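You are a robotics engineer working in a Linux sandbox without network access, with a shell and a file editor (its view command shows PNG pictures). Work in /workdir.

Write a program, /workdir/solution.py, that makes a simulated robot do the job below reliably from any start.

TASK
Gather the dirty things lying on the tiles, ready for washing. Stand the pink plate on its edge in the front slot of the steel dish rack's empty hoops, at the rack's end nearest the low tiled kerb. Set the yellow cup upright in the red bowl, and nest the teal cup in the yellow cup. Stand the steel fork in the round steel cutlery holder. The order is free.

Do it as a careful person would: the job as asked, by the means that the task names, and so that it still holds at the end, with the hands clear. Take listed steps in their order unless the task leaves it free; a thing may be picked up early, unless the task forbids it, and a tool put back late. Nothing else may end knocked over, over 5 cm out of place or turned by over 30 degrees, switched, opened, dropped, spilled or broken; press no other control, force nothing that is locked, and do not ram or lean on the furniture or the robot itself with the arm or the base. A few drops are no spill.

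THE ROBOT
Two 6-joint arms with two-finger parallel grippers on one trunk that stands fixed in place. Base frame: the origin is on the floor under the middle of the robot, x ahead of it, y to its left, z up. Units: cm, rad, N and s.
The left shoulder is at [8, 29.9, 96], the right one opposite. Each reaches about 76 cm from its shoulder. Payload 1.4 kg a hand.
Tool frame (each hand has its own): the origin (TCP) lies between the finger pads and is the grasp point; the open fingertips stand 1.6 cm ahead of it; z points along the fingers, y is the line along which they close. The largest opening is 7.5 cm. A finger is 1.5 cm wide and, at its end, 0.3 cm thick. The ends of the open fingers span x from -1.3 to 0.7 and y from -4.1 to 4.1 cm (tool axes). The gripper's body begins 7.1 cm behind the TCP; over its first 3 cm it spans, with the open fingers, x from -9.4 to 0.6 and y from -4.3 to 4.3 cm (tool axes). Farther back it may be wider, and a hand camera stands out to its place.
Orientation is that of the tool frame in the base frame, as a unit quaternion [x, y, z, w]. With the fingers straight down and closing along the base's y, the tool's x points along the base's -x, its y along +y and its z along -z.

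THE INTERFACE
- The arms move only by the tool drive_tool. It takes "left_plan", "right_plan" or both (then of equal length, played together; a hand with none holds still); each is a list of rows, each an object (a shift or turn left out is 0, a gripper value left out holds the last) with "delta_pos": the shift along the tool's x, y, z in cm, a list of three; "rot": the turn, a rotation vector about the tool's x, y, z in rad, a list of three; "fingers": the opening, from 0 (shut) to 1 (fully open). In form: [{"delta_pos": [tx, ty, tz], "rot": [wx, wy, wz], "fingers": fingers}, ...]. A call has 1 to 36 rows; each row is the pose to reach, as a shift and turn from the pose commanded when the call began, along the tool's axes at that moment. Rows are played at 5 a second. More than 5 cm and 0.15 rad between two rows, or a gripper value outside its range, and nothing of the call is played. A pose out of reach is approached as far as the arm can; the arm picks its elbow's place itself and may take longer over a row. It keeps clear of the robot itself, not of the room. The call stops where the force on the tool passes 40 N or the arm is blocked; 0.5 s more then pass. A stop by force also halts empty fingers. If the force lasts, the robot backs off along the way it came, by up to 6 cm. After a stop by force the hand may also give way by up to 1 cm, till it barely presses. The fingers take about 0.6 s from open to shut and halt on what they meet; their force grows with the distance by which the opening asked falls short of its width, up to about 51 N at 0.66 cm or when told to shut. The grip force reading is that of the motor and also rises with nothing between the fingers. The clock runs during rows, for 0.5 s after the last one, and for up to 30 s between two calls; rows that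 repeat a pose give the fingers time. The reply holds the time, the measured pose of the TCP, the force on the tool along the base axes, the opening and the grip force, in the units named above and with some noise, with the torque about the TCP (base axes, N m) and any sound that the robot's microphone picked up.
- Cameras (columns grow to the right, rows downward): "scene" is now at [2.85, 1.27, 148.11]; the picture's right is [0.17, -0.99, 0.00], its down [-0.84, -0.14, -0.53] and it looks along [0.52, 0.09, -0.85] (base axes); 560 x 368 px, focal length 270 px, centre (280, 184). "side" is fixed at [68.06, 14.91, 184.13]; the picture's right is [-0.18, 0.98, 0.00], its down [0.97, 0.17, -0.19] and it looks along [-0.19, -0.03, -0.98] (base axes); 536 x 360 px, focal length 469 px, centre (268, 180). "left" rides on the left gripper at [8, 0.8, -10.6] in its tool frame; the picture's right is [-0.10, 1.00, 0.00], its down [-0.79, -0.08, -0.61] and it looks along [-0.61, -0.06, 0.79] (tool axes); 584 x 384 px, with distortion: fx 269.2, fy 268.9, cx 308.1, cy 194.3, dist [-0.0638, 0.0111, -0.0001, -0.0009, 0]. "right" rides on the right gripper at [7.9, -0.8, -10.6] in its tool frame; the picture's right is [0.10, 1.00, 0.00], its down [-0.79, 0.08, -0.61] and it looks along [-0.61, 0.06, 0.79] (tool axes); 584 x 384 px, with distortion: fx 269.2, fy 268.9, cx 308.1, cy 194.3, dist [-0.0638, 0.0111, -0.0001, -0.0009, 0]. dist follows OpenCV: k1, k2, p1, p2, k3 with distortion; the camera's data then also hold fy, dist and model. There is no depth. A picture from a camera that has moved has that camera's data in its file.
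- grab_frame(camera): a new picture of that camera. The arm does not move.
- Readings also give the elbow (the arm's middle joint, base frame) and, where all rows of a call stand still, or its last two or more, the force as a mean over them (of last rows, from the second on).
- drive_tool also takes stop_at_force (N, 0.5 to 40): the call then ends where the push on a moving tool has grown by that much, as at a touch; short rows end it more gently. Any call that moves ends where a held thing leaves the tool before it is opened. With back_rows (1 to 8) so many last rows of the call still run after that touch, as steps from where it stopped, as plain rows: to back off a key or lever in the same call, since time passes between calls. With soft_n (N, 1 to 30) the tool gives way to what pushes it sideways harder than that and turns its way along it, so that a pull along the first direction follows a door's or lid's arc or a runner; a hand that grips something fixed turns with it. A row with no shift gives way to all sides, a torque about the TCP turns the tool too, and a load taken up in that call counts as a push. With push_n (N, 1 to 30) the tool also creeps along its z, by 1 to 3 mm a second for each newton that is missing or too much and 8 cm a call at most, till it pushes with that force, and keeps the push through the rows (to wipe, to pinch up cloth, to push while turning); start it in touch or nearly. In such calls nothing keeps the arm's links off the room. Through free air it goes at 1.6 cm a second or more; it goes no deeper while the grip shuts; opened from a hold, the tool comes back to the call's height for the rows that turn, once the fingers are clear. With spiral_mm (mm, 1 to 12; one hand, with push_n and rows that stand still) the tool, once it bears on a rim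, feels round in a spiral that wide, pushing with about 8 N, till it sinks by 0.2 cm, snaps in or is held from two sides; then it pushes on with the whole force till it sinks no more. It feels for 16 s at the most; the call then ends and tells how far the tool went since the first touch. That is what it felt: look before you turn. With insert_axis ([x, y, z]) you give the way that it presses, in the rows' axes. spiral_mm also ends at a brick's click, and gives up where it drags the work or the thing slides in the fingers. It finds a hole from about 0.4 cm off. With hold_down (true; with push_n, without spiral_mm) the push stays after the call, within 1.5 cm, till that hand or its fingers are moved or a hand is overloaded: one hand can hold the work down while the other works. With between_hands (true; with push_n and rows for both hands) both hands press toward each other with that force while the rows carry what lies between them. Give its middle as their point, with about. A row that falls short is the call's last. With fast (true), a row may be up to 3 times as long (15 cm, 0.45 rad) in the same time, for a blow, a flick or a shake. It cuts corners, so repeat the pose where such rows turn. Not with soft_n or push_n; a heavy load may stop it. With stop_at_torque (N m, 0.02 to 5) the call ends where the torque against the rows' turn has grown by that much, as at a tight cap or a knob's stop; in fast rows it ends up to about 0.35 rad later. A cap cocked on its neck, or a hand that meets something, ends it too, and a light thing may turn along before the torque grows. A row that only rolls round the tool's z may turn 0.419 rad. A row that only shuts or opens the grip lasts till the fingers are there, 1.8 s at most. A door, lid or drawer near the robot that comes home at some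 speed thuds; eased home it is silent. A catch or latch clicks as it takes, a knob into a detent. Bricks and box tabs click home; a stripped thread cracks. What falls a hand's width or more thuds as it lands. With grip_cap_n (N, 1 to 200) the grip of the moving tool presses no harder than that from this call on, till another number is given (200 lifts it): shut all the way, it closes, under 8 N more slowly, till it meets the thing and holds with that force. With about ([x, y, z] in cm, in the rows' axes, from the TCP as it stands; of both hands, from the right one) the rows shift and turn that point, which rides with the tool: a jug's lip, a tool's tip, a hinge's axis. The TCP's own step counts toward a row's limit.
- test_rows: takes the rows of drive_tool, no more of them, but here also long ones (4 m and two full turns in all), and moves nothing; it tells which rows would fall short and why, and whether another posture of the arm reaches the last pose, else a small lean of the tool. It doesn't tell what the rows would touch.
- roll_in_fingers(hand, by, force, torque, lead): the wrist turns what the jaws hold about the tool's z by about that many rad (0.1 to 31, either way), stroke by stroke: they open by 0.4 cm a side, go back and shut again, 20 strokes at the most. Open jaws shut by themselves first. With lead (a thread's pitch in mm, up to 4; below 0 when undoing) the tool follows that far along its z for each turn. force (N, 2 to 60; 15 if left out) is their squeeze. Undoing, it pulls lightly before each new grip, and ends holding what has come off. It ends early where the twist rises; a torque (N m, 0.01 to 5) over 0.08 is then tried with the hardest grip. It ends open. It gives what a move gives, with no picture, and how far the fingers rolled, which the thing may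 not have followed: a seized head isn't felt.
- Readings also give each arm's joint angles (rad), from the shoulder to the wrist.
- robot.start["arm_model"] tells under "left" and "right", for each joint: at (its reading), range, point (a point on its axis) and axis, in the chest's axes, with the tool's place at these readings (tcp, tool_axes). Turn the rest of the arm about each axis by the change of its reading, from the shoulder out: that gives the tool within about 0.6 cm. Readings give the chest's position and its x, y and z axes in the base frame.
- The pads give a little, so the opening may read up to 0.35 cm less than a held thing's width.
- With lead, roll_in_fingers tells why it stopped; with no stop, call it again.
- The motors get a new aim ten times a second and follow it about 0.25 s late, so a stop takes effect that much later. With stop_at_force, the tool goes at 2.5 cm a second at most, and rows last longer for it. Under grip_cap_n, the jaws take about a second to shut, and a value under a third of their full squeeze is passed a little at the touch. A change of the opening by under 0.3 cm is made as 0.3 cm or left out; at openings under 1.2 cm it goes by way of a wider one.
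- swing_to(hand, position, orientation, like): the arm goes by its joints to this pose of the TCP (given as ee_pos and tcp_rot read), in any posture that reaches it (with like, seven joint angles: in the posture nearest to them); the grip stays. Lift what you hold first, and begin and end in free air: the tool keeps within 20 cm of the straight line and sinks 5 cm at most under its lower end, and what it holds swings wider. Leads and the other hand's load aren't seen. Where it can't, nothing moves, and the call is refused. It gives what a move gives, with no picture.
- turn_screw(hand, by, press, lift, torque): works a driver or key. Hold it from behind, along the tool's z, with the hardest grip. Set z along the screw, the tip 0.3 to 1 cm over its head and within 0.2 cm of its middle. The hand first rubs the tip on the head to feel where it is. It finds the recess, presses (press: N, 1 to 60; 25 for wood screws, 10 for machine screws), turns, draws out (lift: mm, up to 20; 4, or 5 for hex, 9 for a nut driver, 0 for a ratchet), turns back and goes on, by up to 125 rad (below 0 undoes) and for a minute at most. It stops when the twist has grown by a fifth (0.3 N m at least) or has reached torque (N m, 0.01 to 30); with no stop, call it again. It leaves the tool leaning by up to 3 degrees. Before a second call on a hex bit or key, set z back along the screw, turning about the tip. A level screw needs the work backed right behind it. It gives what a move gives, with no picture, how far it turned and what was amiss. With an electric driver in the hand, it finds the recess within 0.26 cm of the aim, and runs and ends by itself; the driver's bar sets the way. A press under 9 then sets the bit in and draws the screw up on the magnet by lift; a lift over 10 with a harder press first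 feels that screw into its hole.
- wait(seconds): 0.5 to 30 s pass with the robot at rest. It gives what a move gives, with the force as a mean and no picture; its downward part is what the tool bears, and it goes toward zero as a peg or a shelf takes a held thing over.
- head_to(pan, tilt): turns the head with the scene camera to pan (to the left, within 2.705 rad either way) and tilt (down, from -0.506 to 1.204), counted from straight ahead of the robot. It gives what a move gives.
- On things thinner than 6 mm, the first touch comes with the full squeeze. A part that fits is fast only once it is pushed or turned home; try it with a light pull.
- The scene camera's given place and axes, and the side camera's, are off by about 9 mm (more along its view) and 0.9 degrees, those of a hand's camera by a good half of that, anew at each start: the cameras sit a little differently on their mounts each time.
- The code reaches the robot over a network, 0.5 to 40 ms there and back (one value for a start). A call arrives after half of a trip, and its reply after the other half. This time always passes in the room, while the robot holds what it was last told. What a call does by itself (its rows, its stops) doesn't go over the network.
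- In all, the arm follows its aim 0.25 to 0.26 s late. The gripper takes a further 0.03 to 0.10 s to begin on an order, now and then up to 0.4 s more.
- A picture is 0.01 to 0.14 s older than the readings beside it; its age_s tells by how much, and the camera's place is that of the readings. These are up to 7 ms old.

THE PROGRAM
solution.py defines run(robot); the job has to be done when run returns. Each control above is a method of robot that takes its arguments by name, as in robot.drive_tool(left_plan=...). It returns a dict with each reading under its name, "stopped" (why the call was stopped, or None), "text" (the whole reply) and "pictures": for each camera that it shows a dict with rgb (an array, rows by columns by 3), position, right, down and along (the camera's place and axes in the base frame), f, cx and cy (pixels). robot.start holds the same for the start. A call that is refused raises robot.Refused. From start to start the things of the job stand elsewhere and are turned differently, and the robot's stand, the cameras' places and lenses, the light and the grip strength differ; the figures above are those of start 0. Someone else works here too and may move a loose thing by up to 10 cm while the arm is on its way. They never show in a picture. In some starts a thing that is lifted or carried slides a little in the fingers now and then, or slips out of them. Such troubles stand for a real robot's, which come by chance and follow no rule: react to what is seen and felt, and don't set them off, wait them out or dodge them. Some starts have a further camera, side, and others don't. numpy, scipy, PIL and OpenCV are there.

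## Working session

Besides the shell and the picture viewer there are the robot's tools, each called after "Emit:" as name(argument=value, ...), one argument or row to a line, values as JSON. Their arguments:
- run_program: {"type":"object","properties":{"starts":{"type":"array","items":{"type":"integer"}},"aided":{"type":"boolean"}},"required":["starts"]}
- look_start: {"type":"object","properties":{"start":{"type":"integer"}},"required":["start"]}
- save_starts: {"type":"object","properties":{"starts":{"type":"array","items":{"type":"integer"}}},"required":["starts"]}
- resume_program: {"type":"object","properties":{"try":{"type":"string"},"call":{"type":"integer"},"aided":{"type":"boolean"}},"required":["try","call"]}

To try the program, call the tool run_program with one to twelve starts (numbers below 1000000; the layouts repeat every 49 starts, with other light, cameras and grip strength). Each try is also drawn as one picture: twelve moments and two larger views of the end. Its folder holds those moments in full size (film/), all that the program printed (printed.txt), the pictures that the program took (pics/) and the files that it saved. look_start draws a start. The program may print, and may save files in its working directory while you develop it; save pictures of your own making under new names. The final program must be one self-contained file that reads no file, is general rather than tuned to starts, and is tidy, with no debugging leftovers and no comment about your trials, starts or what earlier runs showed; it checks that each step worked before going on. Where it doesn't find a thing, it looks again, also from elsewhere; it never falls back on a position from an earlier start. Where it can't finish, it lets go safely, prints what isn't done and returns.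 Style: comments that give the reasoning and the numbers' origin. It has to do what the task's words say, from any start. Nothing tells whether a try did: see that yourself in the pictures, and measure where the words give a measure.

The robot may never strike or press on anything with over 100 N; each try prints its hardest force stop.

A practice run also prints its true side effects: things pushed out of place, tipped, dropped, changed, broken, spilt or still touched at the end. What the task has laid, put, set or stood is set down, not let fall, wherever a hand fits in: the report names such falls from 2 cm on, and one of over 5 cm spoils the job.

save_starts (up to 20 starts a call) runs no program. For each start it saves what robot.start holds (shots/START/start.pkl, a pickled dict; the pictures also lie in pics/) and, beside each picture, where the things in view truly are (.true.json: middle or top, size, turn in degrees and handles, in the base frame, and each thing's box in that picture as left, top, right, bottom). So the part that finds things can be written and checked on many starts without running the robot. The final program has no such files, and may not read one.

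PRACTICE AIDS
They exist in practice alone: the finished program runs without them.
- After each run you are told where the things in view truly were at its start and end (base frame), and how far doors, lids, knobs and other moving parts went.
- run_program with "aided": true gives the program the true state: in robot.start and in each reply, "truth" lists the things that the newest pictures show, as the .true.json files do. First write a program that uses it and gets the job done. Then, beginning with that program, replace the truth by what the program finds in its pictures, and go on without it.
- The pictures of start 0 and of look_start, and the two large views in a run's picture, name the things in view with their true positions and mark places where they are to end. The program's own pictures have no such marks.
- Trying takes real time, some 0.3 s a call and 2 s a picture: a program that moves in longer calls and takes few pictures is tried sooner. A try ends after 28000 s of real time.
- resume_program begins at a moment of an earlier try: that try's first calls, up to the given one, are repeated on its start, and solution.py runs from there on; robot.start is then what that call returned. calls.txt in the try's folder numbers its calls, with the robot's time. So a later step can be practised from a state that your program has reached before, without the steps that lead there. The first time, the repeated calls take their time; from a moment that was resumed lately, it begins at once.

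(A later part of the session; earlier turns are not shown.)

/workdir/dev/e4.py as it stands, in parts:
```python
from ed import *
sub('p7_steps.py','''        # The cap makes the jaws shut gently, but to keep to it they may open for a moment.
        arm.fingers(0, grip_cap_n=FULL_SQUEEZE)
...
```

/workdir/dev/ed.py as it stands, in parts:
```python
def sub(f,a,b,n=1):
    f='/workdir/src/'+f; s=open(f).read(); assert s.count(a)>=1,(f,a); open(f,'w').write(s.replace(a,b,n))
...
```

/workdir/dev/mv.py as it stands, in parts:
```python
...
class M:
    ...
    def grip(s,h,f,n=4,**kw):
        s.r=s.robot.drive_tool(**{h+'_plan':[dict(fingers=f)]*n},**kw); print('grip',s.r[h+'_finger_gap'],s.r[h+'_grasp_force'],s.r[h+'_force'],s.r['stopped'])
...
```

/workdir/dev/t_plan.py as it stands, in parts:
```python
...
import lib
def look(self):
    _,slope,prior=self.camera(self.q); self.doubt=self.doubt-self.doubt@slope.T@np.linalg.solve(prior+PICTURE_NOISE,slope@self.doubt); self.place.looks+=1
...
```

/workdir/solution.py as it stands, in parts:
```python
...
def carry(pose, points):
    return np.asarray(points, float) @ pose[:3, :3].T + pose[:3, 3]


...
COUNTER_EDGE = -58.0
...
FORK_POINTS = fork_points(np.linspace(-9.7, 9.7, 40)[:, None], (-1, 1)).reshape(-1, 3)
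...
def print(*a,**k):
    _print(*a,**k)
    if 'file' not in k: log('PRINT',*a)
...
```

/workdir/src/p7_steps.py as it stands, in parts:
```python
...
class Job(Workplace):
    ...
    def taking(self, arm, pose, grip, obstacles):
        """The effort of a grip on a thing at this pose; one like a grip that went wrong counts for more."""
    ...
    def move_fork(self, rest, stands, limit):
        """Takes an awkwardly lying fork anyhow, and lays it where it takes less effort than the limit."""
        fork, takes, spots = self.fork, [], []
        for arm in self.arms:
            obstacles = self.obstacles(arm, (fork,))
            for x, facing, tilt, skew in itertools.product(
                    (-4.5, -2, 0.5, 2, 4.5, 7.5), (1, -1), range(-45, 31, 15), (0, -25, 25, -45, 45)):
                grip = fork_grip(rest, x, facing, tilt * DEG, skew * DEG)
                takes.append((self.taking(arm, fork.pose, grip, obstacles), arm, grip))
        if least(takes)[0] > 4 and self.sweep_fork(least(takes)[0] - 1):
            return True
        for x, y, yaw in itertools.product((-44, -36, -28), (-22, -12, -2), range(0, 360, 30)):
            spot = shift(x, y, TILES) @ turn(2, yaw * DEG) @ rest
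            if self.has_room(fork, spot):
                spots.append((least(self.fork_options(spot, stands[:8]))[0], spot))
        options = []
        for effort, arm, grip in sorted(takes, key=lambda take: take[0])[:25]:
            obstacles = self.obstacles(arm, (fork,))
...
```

```bash
cd /workdir && sed -n '/>stand_fork/,$p' runs/061_start431/log.txt | grep -v "bowl\|cup\|plate\|holder" | cut -c1-170 | head -70
```

```text
>stand_fork
>move_fork   
>sweep_fork 
>slide fork 
   t=289.4 right 25 rows at [-43.05 -19.87  85.54] err [-0.09 -0.01  0.47] 0.7 deg F [ 1.1 -0.3  2.9] gap 5.0 0.0 slack 0.23  
  look 10 right sd 0.17
   t=292.6 right 13 rows at [-50.62 -25.38  82.68] err [-0.1   0.08 -0.12] 1.3 deg F [-2.3 -0.8  0. ] gap 0.0 30.3 slack 0.53  
  look 11 right sd 0.16
   t=293.7 right 3 rows at [-51.67 -25.1   79.72] err [ 0.25 -0.14  0.1 ] 0.4 deg F [ 0.5 -1.2  1.5] gap 0.0 31.1 slack 0.66  
   t=294.4 right 1 rows at [-51.88 -24.97  79.59] err [ 0.04 -0.01 -0.03] 0.2 deg F [-1.2 -0.5  2.7] gap 0.0 30.6 slack 0.67  
  look 12 right sd 0.16
   t=295.4 right 2 rows at [-52.72 -24.7   77.86] err [-0.01 -0.03  0.05] 0.3 deg F [ 0.  -0.8  2.1] gap 0.0 30.7 slack 0.76  
   t=296.3 right 2 rows at [-53.22 -24.51  76.82] err [ 0.09 -0.06  0.37] 0.6 deg F [-1.  -1.2  4.5] gap 0.0 30.5 slack 0.77  
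   t=298.0 right 6 rows at [-53.77 -20.89  76.72] err [-1.31 -0.85  0.27] 3.6 deg F [ 1.6 -2.7  4. ] gap 0.0 30.2 slack 0.76  
   t=300.1 right 8 rows at [-51.32 -15.36  76.78] err [0.29 0.25 0.33] 1.1 deg F [-3.  -2.9  4.8] gap 0.0 30.8 slack 0.76  
   t=302.2 right 8 rows at [-49.08 -15.85  80.57] err [ 0.15  0.64 -1.32] 1.9 deg F [-3.1 -1.9 -0.4] gap 0.0 30.6 slack 0.59  
>survey
   t=306.4 right 18 rows at [-48.78 -48.82 101.93] err [ 0.11 -0.03  0.17] 0.8 deg F [ 0.7  1.9 -2.1] gap 0.0 30.3 slack 0.08  
      TRUE fork [-55.81 -23.21  76.1 ] tilt 0 yaw 77 [75.0, 77.2] 
  overview 13
     fork ([-53.6, -22.2, 75.0], 75, 0) 
>stand_fork
>move_fork   
>reach_for right fork 
   t=312.9 right 18 rows at [-53.12 -22.61  83.97] err [0.58 0.06 0.33] 1.5 deg F [ 0.  -1.3  0.1] gap 3.82 0.0 slack 0.55  
  look 14 right sd 0.14
>refit  fork
     -> [-53.37 -21.43  74.99] 78
   t=314.7 right 5 rows at [-53.7  -20.98  79.23] err [-0.51 -0.42 -0.01] 1.1 deg F [-2.  -2.5  2.6] gap 3.82 0.0 slack 0.69  
   t=315.4 right 1 rows at [-53.23 -20.39  79.22] err [-0.04  0.17 -0.03] 0.3 deg F [-0.3  1.2 -0.4] gap 3.82 0.1 slack 0.70  
   t=317.1 right 6 rows at [-52.92 -20.21  76.67] err [0.27 0.35 0.15] 0.8 deg F [-1.6  0.7  1.2] gap 3.82 0.1 slack 0.80  
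   t=319.2 fingers 0 -> 1.04 23.0 [-52.96 -20.43  76.8 ] F [-0.4  0.9  5.1]  
>lift right fork 
   t=320.7 right 5 rows at [-53.05 -20.68  80.89] err [-0.09 -0.25 -0.91] 0.4 deg F [-0.5  0.6 -2.6] gap 1.04 22.0 slack 0.63  
   t=325.2 right 18 rows at [-43.2  -12.8   82.55] err [ 0.03 -0.35  1.9 ] 11.8 deg F [-0.8 -0.2 -0.5] gap 0.0 5.9 slack 0.57 stopped in row 17 (right hand): the held thi
!move_fork: the right arm was stopped: stopped in row 17 (right hand): the held thing left the tool; the commanded pose is now the measured one
!stand_fork: the right arm was stopped: stopped in row 17 (right hand): the held thing left the tool; the commanded pose is now the measured one
PRINT fork: the right arm was stopped: stopped in row 17 (right hand): the held thing left the tool; the commanded pose is now the measured one
>recover
>let_go right 
   t=326.3 fingers 2.5 -> 2.48 0.0 [-43.2  -12.8   82.55] F [-0.3 -0.3 -0.4]  
>back_out
   t=327.9 right 5 rows at [-42.52 -13.34  87.82] err [-0.34  0.01 -0.61] 0.9 deg F [-2.  -0.5 -1.8] gap 2.48 0.2 slack 0.36  
>survey
   t=331.9 right 16 rows at [-48.47 -48.86 101.63] err [ 0.37  0.02 -0.11] 1.1 deg F [ 2.7 -1.7  1.3] gap 2.48 0.0 slack 0.10  
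      TRUE fork [-43.1  -10.47  75.2 ] tilt 175 yaw 10 [73.2, 77.2] 
  overview 15
>look_at  
   t=338.1 right 25 rows at [-39.45 -15.88  97.26] err [-0.39 -0.58  0.09] 0.7 deg F [-3.3 -4.5 -3. ] gap 2.48 0.1 slack 0.44  
  look 16 right sd 0.12
   t=344.7 right 24 rows at [-48.54 -48.57 101.48] err [ 0.32  0.28 -0.27] 1.4 deg F [ 1.7 -1.2 -1.1] gap 2.48 0.0 slack 0.10  
     fork ([-40.8, -8.9, 76.4], 12, 175) 
>stand_fork
   t=352.1 left 32 rows at [-42.05 -11.16  88.93] err [-0.41  0.08  0.  ] 0.3 deg F [-4.7  8.1 -0.6] gap 4.5 0.1 slack 0.49  
  look 17 left sd 0.15
   t=353.8 left 5 rows at [-36.36  -2.94  88.13] err [ 0.32 -0.17 -0.8 ] 0.8 deg F [ 8.  -6.4 -0.3] gap 4.5 0.1 slack 0.55  
  look 18 left sd 0.13
   t=355.7 left 6 rows at [-43.28 -17.31  90.15] err [0.13 0.13 1.22] 1.3 deg F [-5.6 10.3 -3.2] gap 4.5 0.0 slack 0.35  
  look 19 left sd 0.14
>reach_for left fork 
   t=358.3 left 10 rows at [-45.3   -9.9   83.03] err [-0.25 -0.15 -0.65] 1.2 deg F [ 0.9 -2.6 -0.6] gap 4.79 0.0 slack 0.60  
  look 20 left sd 0.11
>refit  fork
     -> [-40.57  -8.83  76.39] 11
   t=360.8 left 9 rows at [-35.89  -7.78  80.16] err [0.02 0.16 0.88] 1.4 deg F [-5.2  4.7  0. ] gap 4.79 0.2 slack 0.47  
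   t=361.5 left 1 rows at [-35.74  -8.04  79.35] err [ 0.18 -0.1   0.07] 0.3 deg F [-4.1  4.3  0.9] gap 4.79 0.0 slack 0.44  
   t=363.1 left 5 rows at [-35.71  -8.06  76.42] err [ 0.2  -0.12  0.34] 0.2 deg F [-1.  -0.7  2.5] gap 4.79 0.1 slack 0.45  
   t=365.2 fingers 0 -> 2.38 26.2 [-35.85  -8.05  76.26] F [-3.4  1.7  1.3]  
>lift left fork 
   t=366.7 left 5 rows at [-36.22  -7.64  79.42] err [-0.38  0.41 -1.84] 1.8 deg F [ 0.7 -1.7 -2.2] gap 2.38 25.8 slack 0.43  
```

```bash
cd /workdir/dev && python3 - <<'EOF'
from ed import *
sub('p7_steps.py','''                takes.append((self.taking(arm, fork.pose, grip, obstacles), arm, grip))
''','''                # Held by one end and turned so that the other hangs over the counter's edge, it may catch there.
                hangs = abs(x) > 2 and carry(fork.pose @ grip.hold @ grip.held, FORK_POINTS)[:, 0].min() < COUNTER_EDGE
                takes.append((self.taking(arm, fork.pose, grip, obstacles) + 5 * hangs, arm, grip))
''')
EOF
sed -i 's/^def look(self):/def look(self,**kw):/' t_plan.py; cat t_plan.py | head -60; cd .. && dev/build.sh && awk 'length>120' solution.py; python3 -m pyflakes solution.py 2>&1 | head
```

```text
from fake import *
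import lib
def look(self,**kw):
    _,slope,prior=self.camera(self.q); self.doubt=self.doubt-self.doubt@slope.T@np.linalg.solve(prior+PICTURE_NOISE,slope@self.doubt); self.place.looks+=1
Arm.look=look; Job.refit=lambda s,v,t:None; Job.look_in_hand=lambda s,a:None; Job.overview=lambda s:None; Job.see=lambda s,v,t:None; Job.close=lambda s,a,g:(a.fingers(g.widths[0]),True)[1]
_e=easiest; OUT=[]
def e(o,t):
    o=list(o); r=_e(o,t); fn=sys._getframe(1).f_code.co_name
    if isinstance(r[0],Arm): OUT.append(f'{t.name[:4] if fn=="set_cup" else fn} {r[0].name[0]} {min(x[0] for x in o):.1f}'+(f' l{r[2]/DEG:.0f} s{r[3]/DEG:.0f}' if fn=='rack_plate' else '')+(f' x{carry(r[1].hold,(0,0,1.5))[0]:.0f} f{np.sign(r[1].hold[0,0]):+.0f} t{math.asin(r[1].hold[0,2])/DEG:.0f} s{math.asin(r[1].hold[1,0])/DEG:.0f}' if t.name=='fork' and fn!='slide' else ''))
    return r
lib.easiest=e
def go(i,seed=0):
    j=fakejob(i); OUT.clear(); j.looks=0; t0=time.time(); [a.rise() for a in j.arms]
    if seed:
        rng=np.random.default_rng(seed*100+i); th=j.things[rng.integers(6)]
        for _ in range(200):
            a=rng.uniform(0,6.3); P=shift(*rng.uniform(5,10)*np.array([math.cos(a),math.sin(a)]))@th.pose; pts=carry(P,th.points)
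            if -56<P[0,3] and pts[:,0].max()<-13 and pts[:,1].max()<23 and np.linalg.norm(pts[:,:2]-(-36,-63),axis=1).min()>16 and all(np.linalg.norm(pts[:,:2]-o.pose[:2,3],axis=1).min()>getattr(o,'radius',1)+1 and np.linalg.norm(P[:2,3]-o.pose[:2,3])>6 for o in j.things if o is not th): OUT.append(f'[{th.name} {P[:2,3].round()}]'); th.pose=P; break
    if os.environ.get('FORK'):
        j.yellow.pose=j.goal(j.yellow); j.teal.pose=j.goal(j.teal); j.plate.pose=j.goal(j.plate)
    for st,th in ((j.set_yellow,j.yellow),(j.nest_teal,j.teal),(j.rack_plate,j.plate),(j.stand_fork,j.fork))[3*bool(os.environ.get('FORK')):]:
      for rep in range(4):
        try:
            j.searching=True
            for a in j.arms: j.park(a)
            j.searching=False; j.fork_may_stand=False
            st()
            if th is j.fork and th.pose[2,3]>81 or th is not j.fork and j.in_place(th,th.pose): j.placed.add(th); break
        except Trouble as t:
            import traceback
            OUT.append(f'!!{th.name}: {str(t)[:40]} @'+'/'.join(f'{f.name}:{f.lineno}' for f in traceback.extract_tb(t.__traceback__)[1:-1]))
            try: j.recover()
            except Trouble as t: OUT.append(f'!!!{t}')
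            break
    try:
        j.searching=True
        for a in j.arms: j.park(a)
    except Trouble as t: OUT.append(f'!!!{t}')
    return f'{i} '+' | '.join(OUT)+f' rows {j.robot.rows} looks {j.looks} {time.time()-t0:.0f}s'
if __name__=='__main__':
    from multiprocessing import Pool
    seed=int(sys.argv[1]); L=[int(a) for a in sys.argv[2:]] or range(40)
    with Pool(2) as p:
        for r in p.starmap(go,[(i,seed) for i in L]): print(r)
2081 solution.py
python3.13: No module named pyflakes
```

Emit:
run_program(
  starts=[453,441,443,446,449,454,459,462,466,470,475,480],
)

```text
start 453: the program ran to its end; ended at 302 s after 149 calls; force stops 0; side effects: none; picture: runs/062_start453/film.png
truly, at the start (base frame, cm): pink plate middle [44.6, 38.9, 76.7], turned -45.0 degrees; left front plate slot top [70.2, 55.1, 84.5], turned -45.0 degrees; yellow cup middle [60.8, 25.8, 79.0], turned -49.0 degrees; dirty bowl top [32.4, 21.3, 76.0], turned 137.0 degrees; teal cup middle [51.1, 20.0, 79.0], turned 149.0 degrees; dirty cup top [60.8, 25.8, 75.6], turned -49.0 degrees; fork middle [59.7, -0.6, 76.1], turned -150.0 degrees; spoon holder top [66.6, 15.7, 75.4], turned -45.0 degrees; red bowl middle [32.4, 21.3, 78.2], turned 137.0 degrees
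truly, at the end (base frame, cm): pink plate middle [71.2, 55.7, 94.6], turned -105.0 degrees; left front plate slot top [70.2, 55.1, 84.5], turned -45.0 degrees; yellow cup middle [32.6, 21.5, 80.0], turned -113.0 degrees; dirty bowl top [32.4, 21.3, 76.0], turned 137.0 degrees; teal cup middle [32.6, 21.5, 84.5], turned 144.0 degrees; dirty cup top [32.6, 21.5, 76.6], turned -113.0 degrees; fork middle [68.4, 15.1, 83.3], turned 166.0 degrees; spoon holder top [66.6, 15.6, 75.4], turned -45.0 degrees; red bowl middle [32.4, 21.3, 78.2], turned 137.0 degrees
All four things are in their places.

start 441: the program ran to its end; ended at 269 s after 143 calls; force stops 0; side effects: none; picture: runs/062_start441/film.png
truly, at the start (base frame, cm): pink plate middle [45.9, 31.4, 76.7], turned -47.0 degrees; left front plate slot top [72.2, 46.6, 84.5], turned -47.0 degrees; yellow cup middle [63.2, 20.2, 79.0], turned -47.0 degrees; dirty bowl top [27.0, 19.3, 76.0], turned -37.0 degrees; teal cup middle [53.2, 13.5, 79.0], turned -90.0 degrees; dirty cup top [63.2, 20.2, 75.6], turned -47.0 degrees; fork middle [55.3, -11.5, 76.1], turned 115.0 degrees; spoon holder top [69.0, 5.0, 75.4], turned -97.0 degrees; red bowl middle [27.0, 19.3, 78.2], turned -37.0 degrees
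truly, at the end (base frame, cm): pink plate middle [72.8, 46.5, 95.1], turned -56.0 degrees; left front plate slot top [72.2, 46.6, 84.5], turned -47.0 degrees; yellow cup middle [27.6, 19.9, 80.0], turned -118.0 degrees; dirty bowl top [27.0, 19.3, 76.0], turned -37.0 degrees; teal cup middle [27.6, 19.9, 85.0], turned -83.0 degrees; dirty cup top [27.6, 19.9, 76.6], turned -118.0 degrees; fork middle [70.7, 4.6, 83.3], turned 161.0 degrees; spoon holder top [69.0, 5.2, 75.4], turned -96.0 degrees; red bowl middle [27.0, 19.3, 78.2], turned -37.0 degrees
fork: the fork is not where it was
All four things are in their places.

start 443: the program ran to its end; ended at 156 s after 93 calls; force stops 0; side effects: none; picture: runs/062_start443/film.png
truly, at the start (base frame, cm): pink plate middle [54.7, -17.8, 76.7], turned 102.0 degrees; left front plate slot top [83.0, -26.8, 84.5], turned -92.0 degrees; yellow cup middle [58.0, -39.1, 79.0], turned -92.0 degrees; dirty bowl top [32.0, -12.3, 76.0], turned -98.0 degrees; teal cup middle [48.1, -42.1, 79.0], turned 76.0 degrees; dirty cup top [58.0, -39.1, 75.6], turned -92.0 degrees; fork middle [30.3, -51.7, 76.1], turned 110.0 degrees; spoon holder top [50.8, -62.5, 75.4], turned -154.0 degrees; red bowl middle [32.0, -12.3, 78.2], turned -98.0 degrees; sponge middle [50.4, 56.2, 76.6]; steel spoon holder middle [50.8, -62.5, 80.8], turned -154.0 degrees
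truly, at the end (base frame, cm): pink plate middle [84.2, -27.0, 94.4], turned -114.0 degrees; left front plate slot top [83.0, -26.8, 84.5], turned -92.0 degrees; yellow cup middle [32.2, -12.2, 80.0], turned -124.0 degrees; dirty bowl top [32.0, -12.3, 76.0], turned -98.0 degrees; teal cup middle [32.2, -12.2, 84.9], turned 140.0 degrees; dirty cup top [32.2, -12.2, 76.6], turned -124.0 degrees; fork middle [52.5, -63.2, 83.3], turned 160.0 degrees; spoon holder top [50.8, -62.4, 75.4], turned -153.0 degrees; sponge middle [50.4, 56.2, 76.6]
truly, parts that move: blue tap lever turns from 0 (shut) to 90 (open) degrees: 0 at the start, 0 to 0 on the way, 0 at the end
All four things are in their places.

start 446: the program ran to its end; ended at 195 s after 117 calls; force stops 0; side effects: none; picture: runs/062_start446/film.png
truly, at the start (base frame, cm): pink plate middle [44.3, 49.1, 76.7], turned -43.0 degrees; left front plate slot top [69.5, 66.0, 84.5], turned -43.0 degrees; yellow cup middle [62.2, 39.0, 79.0], turned -43.0 degrees; dirty bowl top [32.1, 30.7, 76.0], turned -141.0 degrees; teal cup middle [51.6, 33.8, 79.0], turned -136.0 degrees; dirty cup top [62.2, 39.0, 75.6], turned -43.0 degrees; fork middle [54.0, 12.1, 76.1], turned -97.0 degrees; spoon holder top [67.6, 25.3, 75.4], turned -10.0 degrees; red bowl middle [32.1, 30.7, 78.2], turned -141.0 degrees
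truly, at the end (base frame, cm): pink plate middle [70.4, 66.7, 94.4], turned -160.0 degrees; left front plate slot top [69.5, 66.0, 84.5], turned -43.0 degrees; yellow cup middle [31.9, 31.6, 80.0], turned 29.0 degrees; dirty bowl top [32.1, 30.7, 76.0], turned -141.0 degrees; teal cup middle [31.9, 31.6, 84.5], turned -126.0 degrees; dirty cup top [31.9, 31.6, 76.6], turned 29.0 degrees; fork middle [69.4, 25.7, 83.3], turned -173.0 degrees; spoon holder top [67.6, 25.4, 75.4], turned -9.0 degrees; red bowl middle [32.1, 30.7, 78.2], turned -141.0 degrees
All four things are in their places.

start 449: the program ran to its end; ended at 201 s after 117 calls; force stops 0; side effects: none; picture: runs/062_start449/film.png
truly, at the start (base frame, cm): pink plate middle [50.8, 20.1, 76.7], turned -96.0 degrees; left front plate slot top [79.5, 10.4, 84.5], turned -96.0 degrees; yellow cup middle [53.7, -0.3, 79.0], turned -96.0 degrees; dirty bowl top [28.4, 16.5, 76.0], turned -19.0 degrees; teal cup middle [43.4, 2.6, 79.0], turned -124.0 degrees; dirty cup top [53.7, -0.3, 75.6], turned -96.0 degrees; fork middle [27.7, -5.7, 76.1], turned 137.0 degrees; spoon holder top [45.8, -13.7, 75.4], turned 22.0 degrees; steel wok turner middle [46.5, -45.6, 85.1], turned -163.0 degrees; steel spoon holder middle [45.8, -13.7, 80.8], turned 22.0 degrees; red bowl middle [28.4, 16.5, 78.2], turned -19.0 degrees; big wash pot middle [37.3, -48.5, 81.3], turned -109.0 degrees; blue scouring sponge middle [60.4, -19.0, 75.9]; small white bowl middle [76.7, -15.1, 92.6], turned 5.0 degrees; mint green pan middle [75.5, -14.3, 88.8], turned 147.0 degrees; blue bowl middle [81.8, -26.2, 94.7], turned -20.0 degrees
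truly, at the end (base frame, cm): pink plate middle [80.6, 9.9, 94.5], turned 105.0 degrees; left front plate slot top [79.5, 10.4, 84.5], turned -96.0 degrees; yellow cup middle [29.3, 18.2, 80.0], turned 56.0 degrees; dirty bowl top [28.4, 16.6, 76.0], turned -19.0 degrees; teal cup middle [29.3, 18.2, 84.5], turned -99.0 degrees; dirty cup top [29.3, 18.2, 76.6], turned 56.0 degrees; fork middle [46.9, -12.2, 83.3], turned -124.0 degrees; spoon holder top [45.8, -13.7, 75.4], turned 22.0 degrees; big wash pot middle [37.3, -48.5, 81.3], turned -109.0 degrees; steel wok turner middle [46.5, -45.6, 85.1], turned -163.0 degrees; steel spoon holder middle [45.8, -13.7, 80.8], turned 22.0 degrees; white soap tub middle [34.1, -77.7, 107.6], turned 12.0 degrees; red bowl middle [28.4, 16.6, 78.2], turned -19.0 degrees
All four things are in their places.

start 454: the program ran to its end; ended at 273 s after 150 calls; force stops 0; side effects: none; picture: runs/062_start454/film.png
truly, at the start (base frame, cm): pink plate middle [49.6, 22.7, 76.7], turned 36.0 degrees; left front plate slot top [76.1, 34.3, 84.5], turned -52.0 degrees; yellow cup middle [65.0, 8.7, 79.0], turned -52.0 degrees; dirty bowl top [32.0, 8.5, 76.0], turned -38.0 degrees; teal cup middle [52.1, -2.5, 79.0], turned -35.0 degrees; dirty cup top [65.0, 8.7, 75.6], turned -52.0 degrees; fork middle [51.1, -13.6, 76.1], turned -54.0 degrees; spoon holder top [72.9, -11.6, 75.4], turned -163.0 degrees; steel spoon holder middle [72.9, -11.6, 80.8], turned -163.0 degrees; red bowl middle [32.0, 8.5, 78.2], turned -38.0 degrees; plaster chip middle [36.8, 75.8, 75.1], turned 18.0 degrees
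truly, at the end (base frame, cm): pink plate middle [77.2, 34.9, 94.4], turned -39.0 degrees; left front plate slot top [76.1, 34.3, 84.5], turned -52.0 degrees; yellow cup middle [32.1, 10.0, 80.0], turned 170.0 degrees; dirty bowl top [32.0, 8.5, 76.0], turned -38.0 degrees; teal cup middle [32.1, 10.0, 84.5], turned -113.0 degrees; dirty cup top [32.1, 10.0, 76.6], turned 170.0 degrees; fork middle [74.6, -11.0, 83.3], turned -159.0 degrees; spoon holder top [72.9, -11.6, 75.4], turned -162.0 degrees; red bowl middle [32.0, 8.5, 78.2], turned -38.0 degrees
truly, parts that move: blue tap lever turns from 0 (shut) to 90 (open) degrees: 0 at the start, 0 to 0 on the way, 0 at the end
teal cup: the teal cup is not where it was
All four things are in their places.

start 459: the program ran to its end; ended at 264 s after 142 calls; force stops 0; side effects: none; picture: runs/062_start459/film.png
truly, at the start (base frame, cm): pink plate middle [45.1, 35.9, 76.7], turned 60.0 degrees; left front plate slot top [66.2, 52.6, 84.5], turned -38.0 degrees; yellow cup middle [58.4, 20.4, 79.0], turned 152.0 degrees; dirty bowl top [30.7, 16.3, 76.0], turned 41.0 degrees; teal cup middle [51.6, 12.4, 79.0], turned -39.0 degrees; dirty cup top [58.4, 20.4, 75.6], turned 152.0 degrees; fork middle [51.5, -1.7, 76.1], turned 166.0 degrees; spoon holder top [67.7, 13.9, 75.4], turned -30.0 degrees; red bowl middle [30.7, 16.3, 78.2], turned 41.0 degrees
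truly, at the end (base frame, cm): pink plate middle [67.1, 53.5, 94.6], turned -23.0 degrees; left front plate slot top [66.2, 52.6, 84.5], turned -38.0 degrees; yellow cup middle [30.7, 15.8, 80.0], turned 31.0 degrees; dirty bowl top [30.7, 16.3, 76.0], turned 41.0 degrees; teal cup middle [30.7, 15.8, 84.5], turned -98.0 degrees; dirty cup top [30.7, 15.8, 76.6], turned 31.0 degrees; fork middle [69.5, 14.1, 83.3], turned 170.0 degrees; spoon holder top [67.6, 14.2, 75.4], turned -27.0 degrees
pink plate: the pink plate is not where it was
All four things are in their places.

start 462: the program ran to its end; ended at 202 s after 110 calls; force stops 0; side effects: none; picture: runs/062_start462/film.png
truly, at the start (base frame, cm): pink plate middle [56.6, 32.1, 76.7], turned 176.0 degrees; left front plate slot top [81.8, 24.8, 84.5], turned -88.0 degrees; yellow cup middle [57.7, 10.7, 79.0], turned -88.0 degrees; dirty bowl top [29.8, 31.8, 76.0], turned -2.0 degrees; teal cup middle [43.4, 12.5, 79.0], turned -107.0 degrees; dirty cup top [57.7, 10.7, 75.6], turned -88.0 degrees; fork middle [31.2, -10.1, 76.1], turned 53.0 degrees; spoon holder top [52.6, -4.5, 75.4], turned 115.0 degrees; big wash pot middle [48.1, -39.3, 81.3], turned -101.0 degrees; steel wok turner middle [56.8, -35.2, 85.1], turned -156.0 degrees; steel spoon holder middle [52.6, -4.5, 80.8], turned 115.0 degrees; red bowl middle [29.8, 31.8, 78.2], turned -2.0 degrees; blue scouring sponge middle [67.0, -6.9, 75.9]
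truly, at the end (base frame, cm): pink plate middle [83.1, 24.6, 94.4], turned -63.0 degrees; left front plate slot top [81.8, 24.8, 84.5], turned -88.0 degrees; yellow cup middle [29.8, 32.9, 80.0], turned 36.0 degrees; dirty bowl top [29.8, 31.8, 76.0], turned -2.0 degrees; teal cup middle [29.8, 32.9, 85.0], turned -52.0 degrees; dirty cup top [29.8, 32.9, 76.6], turned 36.0 degrees; fork middle [54.5, -4.6, 83.3], turned -179.0 degrees; spoon holder top [52.6, -4.5, 75.4], turned 115.0 degrees; red bowl middle [29.8, 31.8, 78.2], turned -2.0 degrees; white soap tub middle [48.9, -68.7, 107.6], turned 20.0 degrees; big wash pot middle [48.1, -39.3, 81.3], turned -101.0 degrees
All four things are in their places.

start 466: the program ran to its end; ended at 184 s after 103 calls; force stops 0; side effects: none; picture: runs/062_start466/film.png
truly, at the start (base frame, cm): pink plate middle [52.6, 30.0, 76.7], turned -84.0 degrees; left front plate slot top [82.6, 26.3, 84.5], turned -84.0 degrees; yellow cup middle [53.9, 12.6, 79.0], turned -33.0 degrees; dirty bowl top [33.0, 25.0, 76.0], turned -84.0 degrees; teal cup middle [43.0, 10.7, 79.0], turned 13.0 degrees; dirty cup top [53.9, 12.6, 75.6], turned -33.0 degrees; fork middle [30.5, -1.2, 76.1], turned 79.0 degrees; spoon holder top [55.9, 0.1, 75.4], turned -170.0 degrees; big wash pot middle [53.4, -39.9, 81.3], turned -97.0 degrees; steel wok turner middle [61.8, -35.2, 85.1], turned -152.0 degrees; red bowl middle [33.0, 25.0, 78.2], turned -84.0 degrees; steel spoon holder middle [55.9, 0.1, 80.8], turned -170.0 degrees; blue tap lever middle [45.1, -51.7, 120.2], turned to 0.0 degrees (shut 0.0, open 90.0)
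truly, at the end (base frame, cm): pink plate middle [83.9, 26.2, 94.4], turned 125.0 degrees; left front plate slot top [82.6, 26.3, 84.5], turned -84.0 degrees; yellow cup middle [33.4, 25.2, 80.0], turned -57.0 degrees; dirty bowl top [33.0, 25.0, 76.0], turned -84.0 degrees; teal cup middle [33.4, 25.2, 84.5], turned 20.0 degrees; dirty cup top [33.4, 25.2, 76.6], turned -57.0 degrees; fork middle [57.7, -0.3, 83.3], turned 165.0 degrees; spoon holder top [55.9, 0.1, 75.4], turned -169.0 degrees; red bowl middle [33.0, 25.0, 78.2], turned -84.0 degrees
truly, parts that move: blue tap lever turns from 0 (shut) to 90 (open) degrees: 0 at the start, 0 to 0 on the way, 0 at the end
All four things are in their places.

start 470: the program ran to its end; ended at 236 s after 116 calls; force stops 0; side effects: none; picture: runs/062_start470/film.png
truly, at the start (base frame, cm): pink plate middle [48.3, 28.0, 76.7], turned -141.0 degrees; left front plate slot top [72.9, 40.9, 84.5], turned -48.0 degrees; yellow cup middle [58.1, 13.0, 79.0], turned -104.0 degrees; dirty bowl top [26.5, 17.1, 76.0], turned 145.0 degrees; teal cup middle [56.5, -2.4, 79.0], turned 143.0 degrees; dirty cup top [58.1, 13.0, 75.6], turned -104.0 degrees; fork middle [49.6, -13.1, 76.1], turned -51.0 degrees; spoon holder top [66.8, 1.8, 75.4], turned -48.0 degrees; red bowl middle [26.5, 17.1, 78.2], turned 145.0 degrees; steel spoon holder middle [66.8, 1.8, 80.8], turned -48.0 degrees; plaster chip middle [31.3, 80.1, 75.1], turned 22.0 degrees
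truly, at the end (base frame, cm): pink plate middle [73.4, 40.8, 95.1], turned 124.0 degrees; left front plate slot top [72.9, 40.9, 84.5], turned -48.0 degrees; yellow cup middle [26.5, 17.1, 80.0], turned -171.0 degrees; dirty bowl top [26.5, 17.1, 76.0], turned 145.0 degrees; teal cup middle [26.5, 17.1, 84.5], turned 138.0 degrees; dirty cup top [26.5, 17.1, 76.6], turned -171.0 degrees; fork middle [68.4, 2.3, 83.3], turned -162.0 degrees; spoon holder top [66.7, 1.7, 75.4], turned -48.0 degrees; red bowl middle [26.5, 17.1, 78.2], turned 145.0 degrees
teal cup: the teal cup is not where it was
All four things are in their places.

start 475: the program ran to its end; ended at 269 s after 148 calls; force stops 0; side effects: none; picture: runs/062_start475/film.png
truly, at the start (base frame, cm): pink plate middle [53.7, -37.0, 76.7], turned 146.0 degrees; left front plate slot top [68.7, -59.9, 84.5], turned -132.0 degrees; yellow cup middle [41.7, -53.1, 79.0], turned -132.0 degrees; dirty bowl top [39.7, -16.6, 76.0], turned 62.0 degrees; teal cup middle [23.5, -50.9, 79.0], turned 147.0 degrees; dirty cup top [41.7, -53.1, 75.6], turned -132.0 degrees; fork middle [9.2, -46.7, 76.1], turned -121.0 degrees; spoon holder top [22.4, -66.5, 75.4], turned 140.0 degrees; red bowl middle [39.7, -16.6, 78.2], turned 62.0 degrees; steel spoon holder middle [22.4, -66.5, 80.8], turned 140.0 degrees
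truly, at the end (base frame, cm): pink plate middle [68.7, -60.5, 95.1], turned -138.0 degrees; left front plate slot top [68.7, -59.9, 84.5], turned -132.0 degrees; yellow cup middle [39.8, -16.5, 80.0], turned -158.0 degrees; dirty bowl top [39.7, -16.6, 76.0], turned 62.0 degrees; teal cup middle [39.8, -16.5, 84.5], turned -106.0 degrees; dirty cup top [39.8, -16.5, 76.6], turned -158.0 degrees; fork middle [23.9, -67.7, 83.3], turned 136.0 degrees; spoon holder top [22.5, -66.6, 75.4], turned 140.0 degrees; steel spoon holder middle [22.5, -66.6, 80.8], turned 140.0 degrees; steel wok turner middle [9.0, -85.2, 85.1], turned 160.0 degrees; blue scouring sponge middle [35.9, -72.2, 75.9]; big wash pot middle [-0.1, -82.1, 81.3], turned -145.0 degrees
truly, parts that move: blue tap lever turns from 0 (shut) to 90 (open) degrees: 0 at the start, 0 to 0 on the way, 0 at the end
All four things are in their places.

start 480: the program ran to its end; ended at 241 s after 133 calls; force stops 0; side effects: none; picture: runs/062_start480/film.png
truly, at the start (base frame, cm): pink plate middle [50.8, 6.3, 76.7], turned -97.0 degrees; left front plate slot top [76.1, -1.2, 84.5], turned -97.0 degrees; yellow cup middle [46.8, -13.5, 79.0], turned -99.0 degrees; dirty bowl top [28.6, 16.3, 76.0], turned 145.0 degrees; teal cup middle [36.1, -8.4, 79.0], turned -107.0 degrees; dirty cup top [46.8, -13.5, 75.6], turned -99.0 degrees; fork middle [20.5, -18.4, 76.1], turned 79.0 degrees; spoon holder top [42.3, -26.3, 75.4], turned -8.0 degrees; red bowl middle [28.6, 16.3, 78.2], turned 145.0 degrees; steel spoon holder middle [42.3, -26.3, 80.8], turned -8.0 degrees
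truly, at the end (base frame, cm): pink plate middle [77.3, -1.5, 94.4], turned 62.0 degrees; left front plate slot top [76.1, -1.2, 84.5], turned -97.0 degrees; yellow cup middle [28.8, 17.8, 80.0], turned -10.0 degrees; dirty bowl top [28.6, 16.3, 76.0], turned 145.0 degrees; teal cup middle [28.8, 17.8, 84.5], turned -164.0 degrees; dirty cup top [28.8, 17.8, 76.6], turned -10.0 degrees; fork middle [43.6, -24.9, 83.3], turned -128.0 degrees; spoon holder top [42.3, -26.2, 75.4], turned -8.0 degrees; steel wok turner middle [42.3, -56.6, 85.1], turned -164.0 degrees; big wash pot middle [33.0, -59.3, 81.3], turned -110.0 degrees; steel spoon holder middle [42.3, -26.2, 80.8], turned -8.0 degrees; red bowl middle [28.6, 16.3, 78.2], turned 145.0 degrees; white soap tub middle [29.3, -88.5, 107.6], turned 11.0 degrees
truly, parts that move: blue tap lever turns from 0 (shut) to 90 (open) degrees: 0 at the start, 0 to 0 on the way, 0 at the end
All four things are in their places.
```

```bash
cd /workdir && cp -r src src_v62 && cp solution.py solution_v62.py && python3 -c "
import random
random.seed(5)
for L in ([1,3,4,6,7,9,10,11,14,15,16,17],[19,20,22,23,24,26,27,28,30,31,32,33],[35,36,37,38,34,39,13,14,12,20,11,28]): print([49*random.randint(20,20000)+l for l in L])"
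```

```text
[411111, 576635, 852016, 47536, 748580, 400829, 84241, 252802, 182735, 597913, 754126, 396868]
[612323, 874033, 164711, 922497, 401334, 22027, 348956, 656334, 449752, 293345, 626301, 257234]
[116508, 223819, 715241, 204417, 213331, 3861, 9519, 337281, 346932, 267266, 268286, 465479]
```

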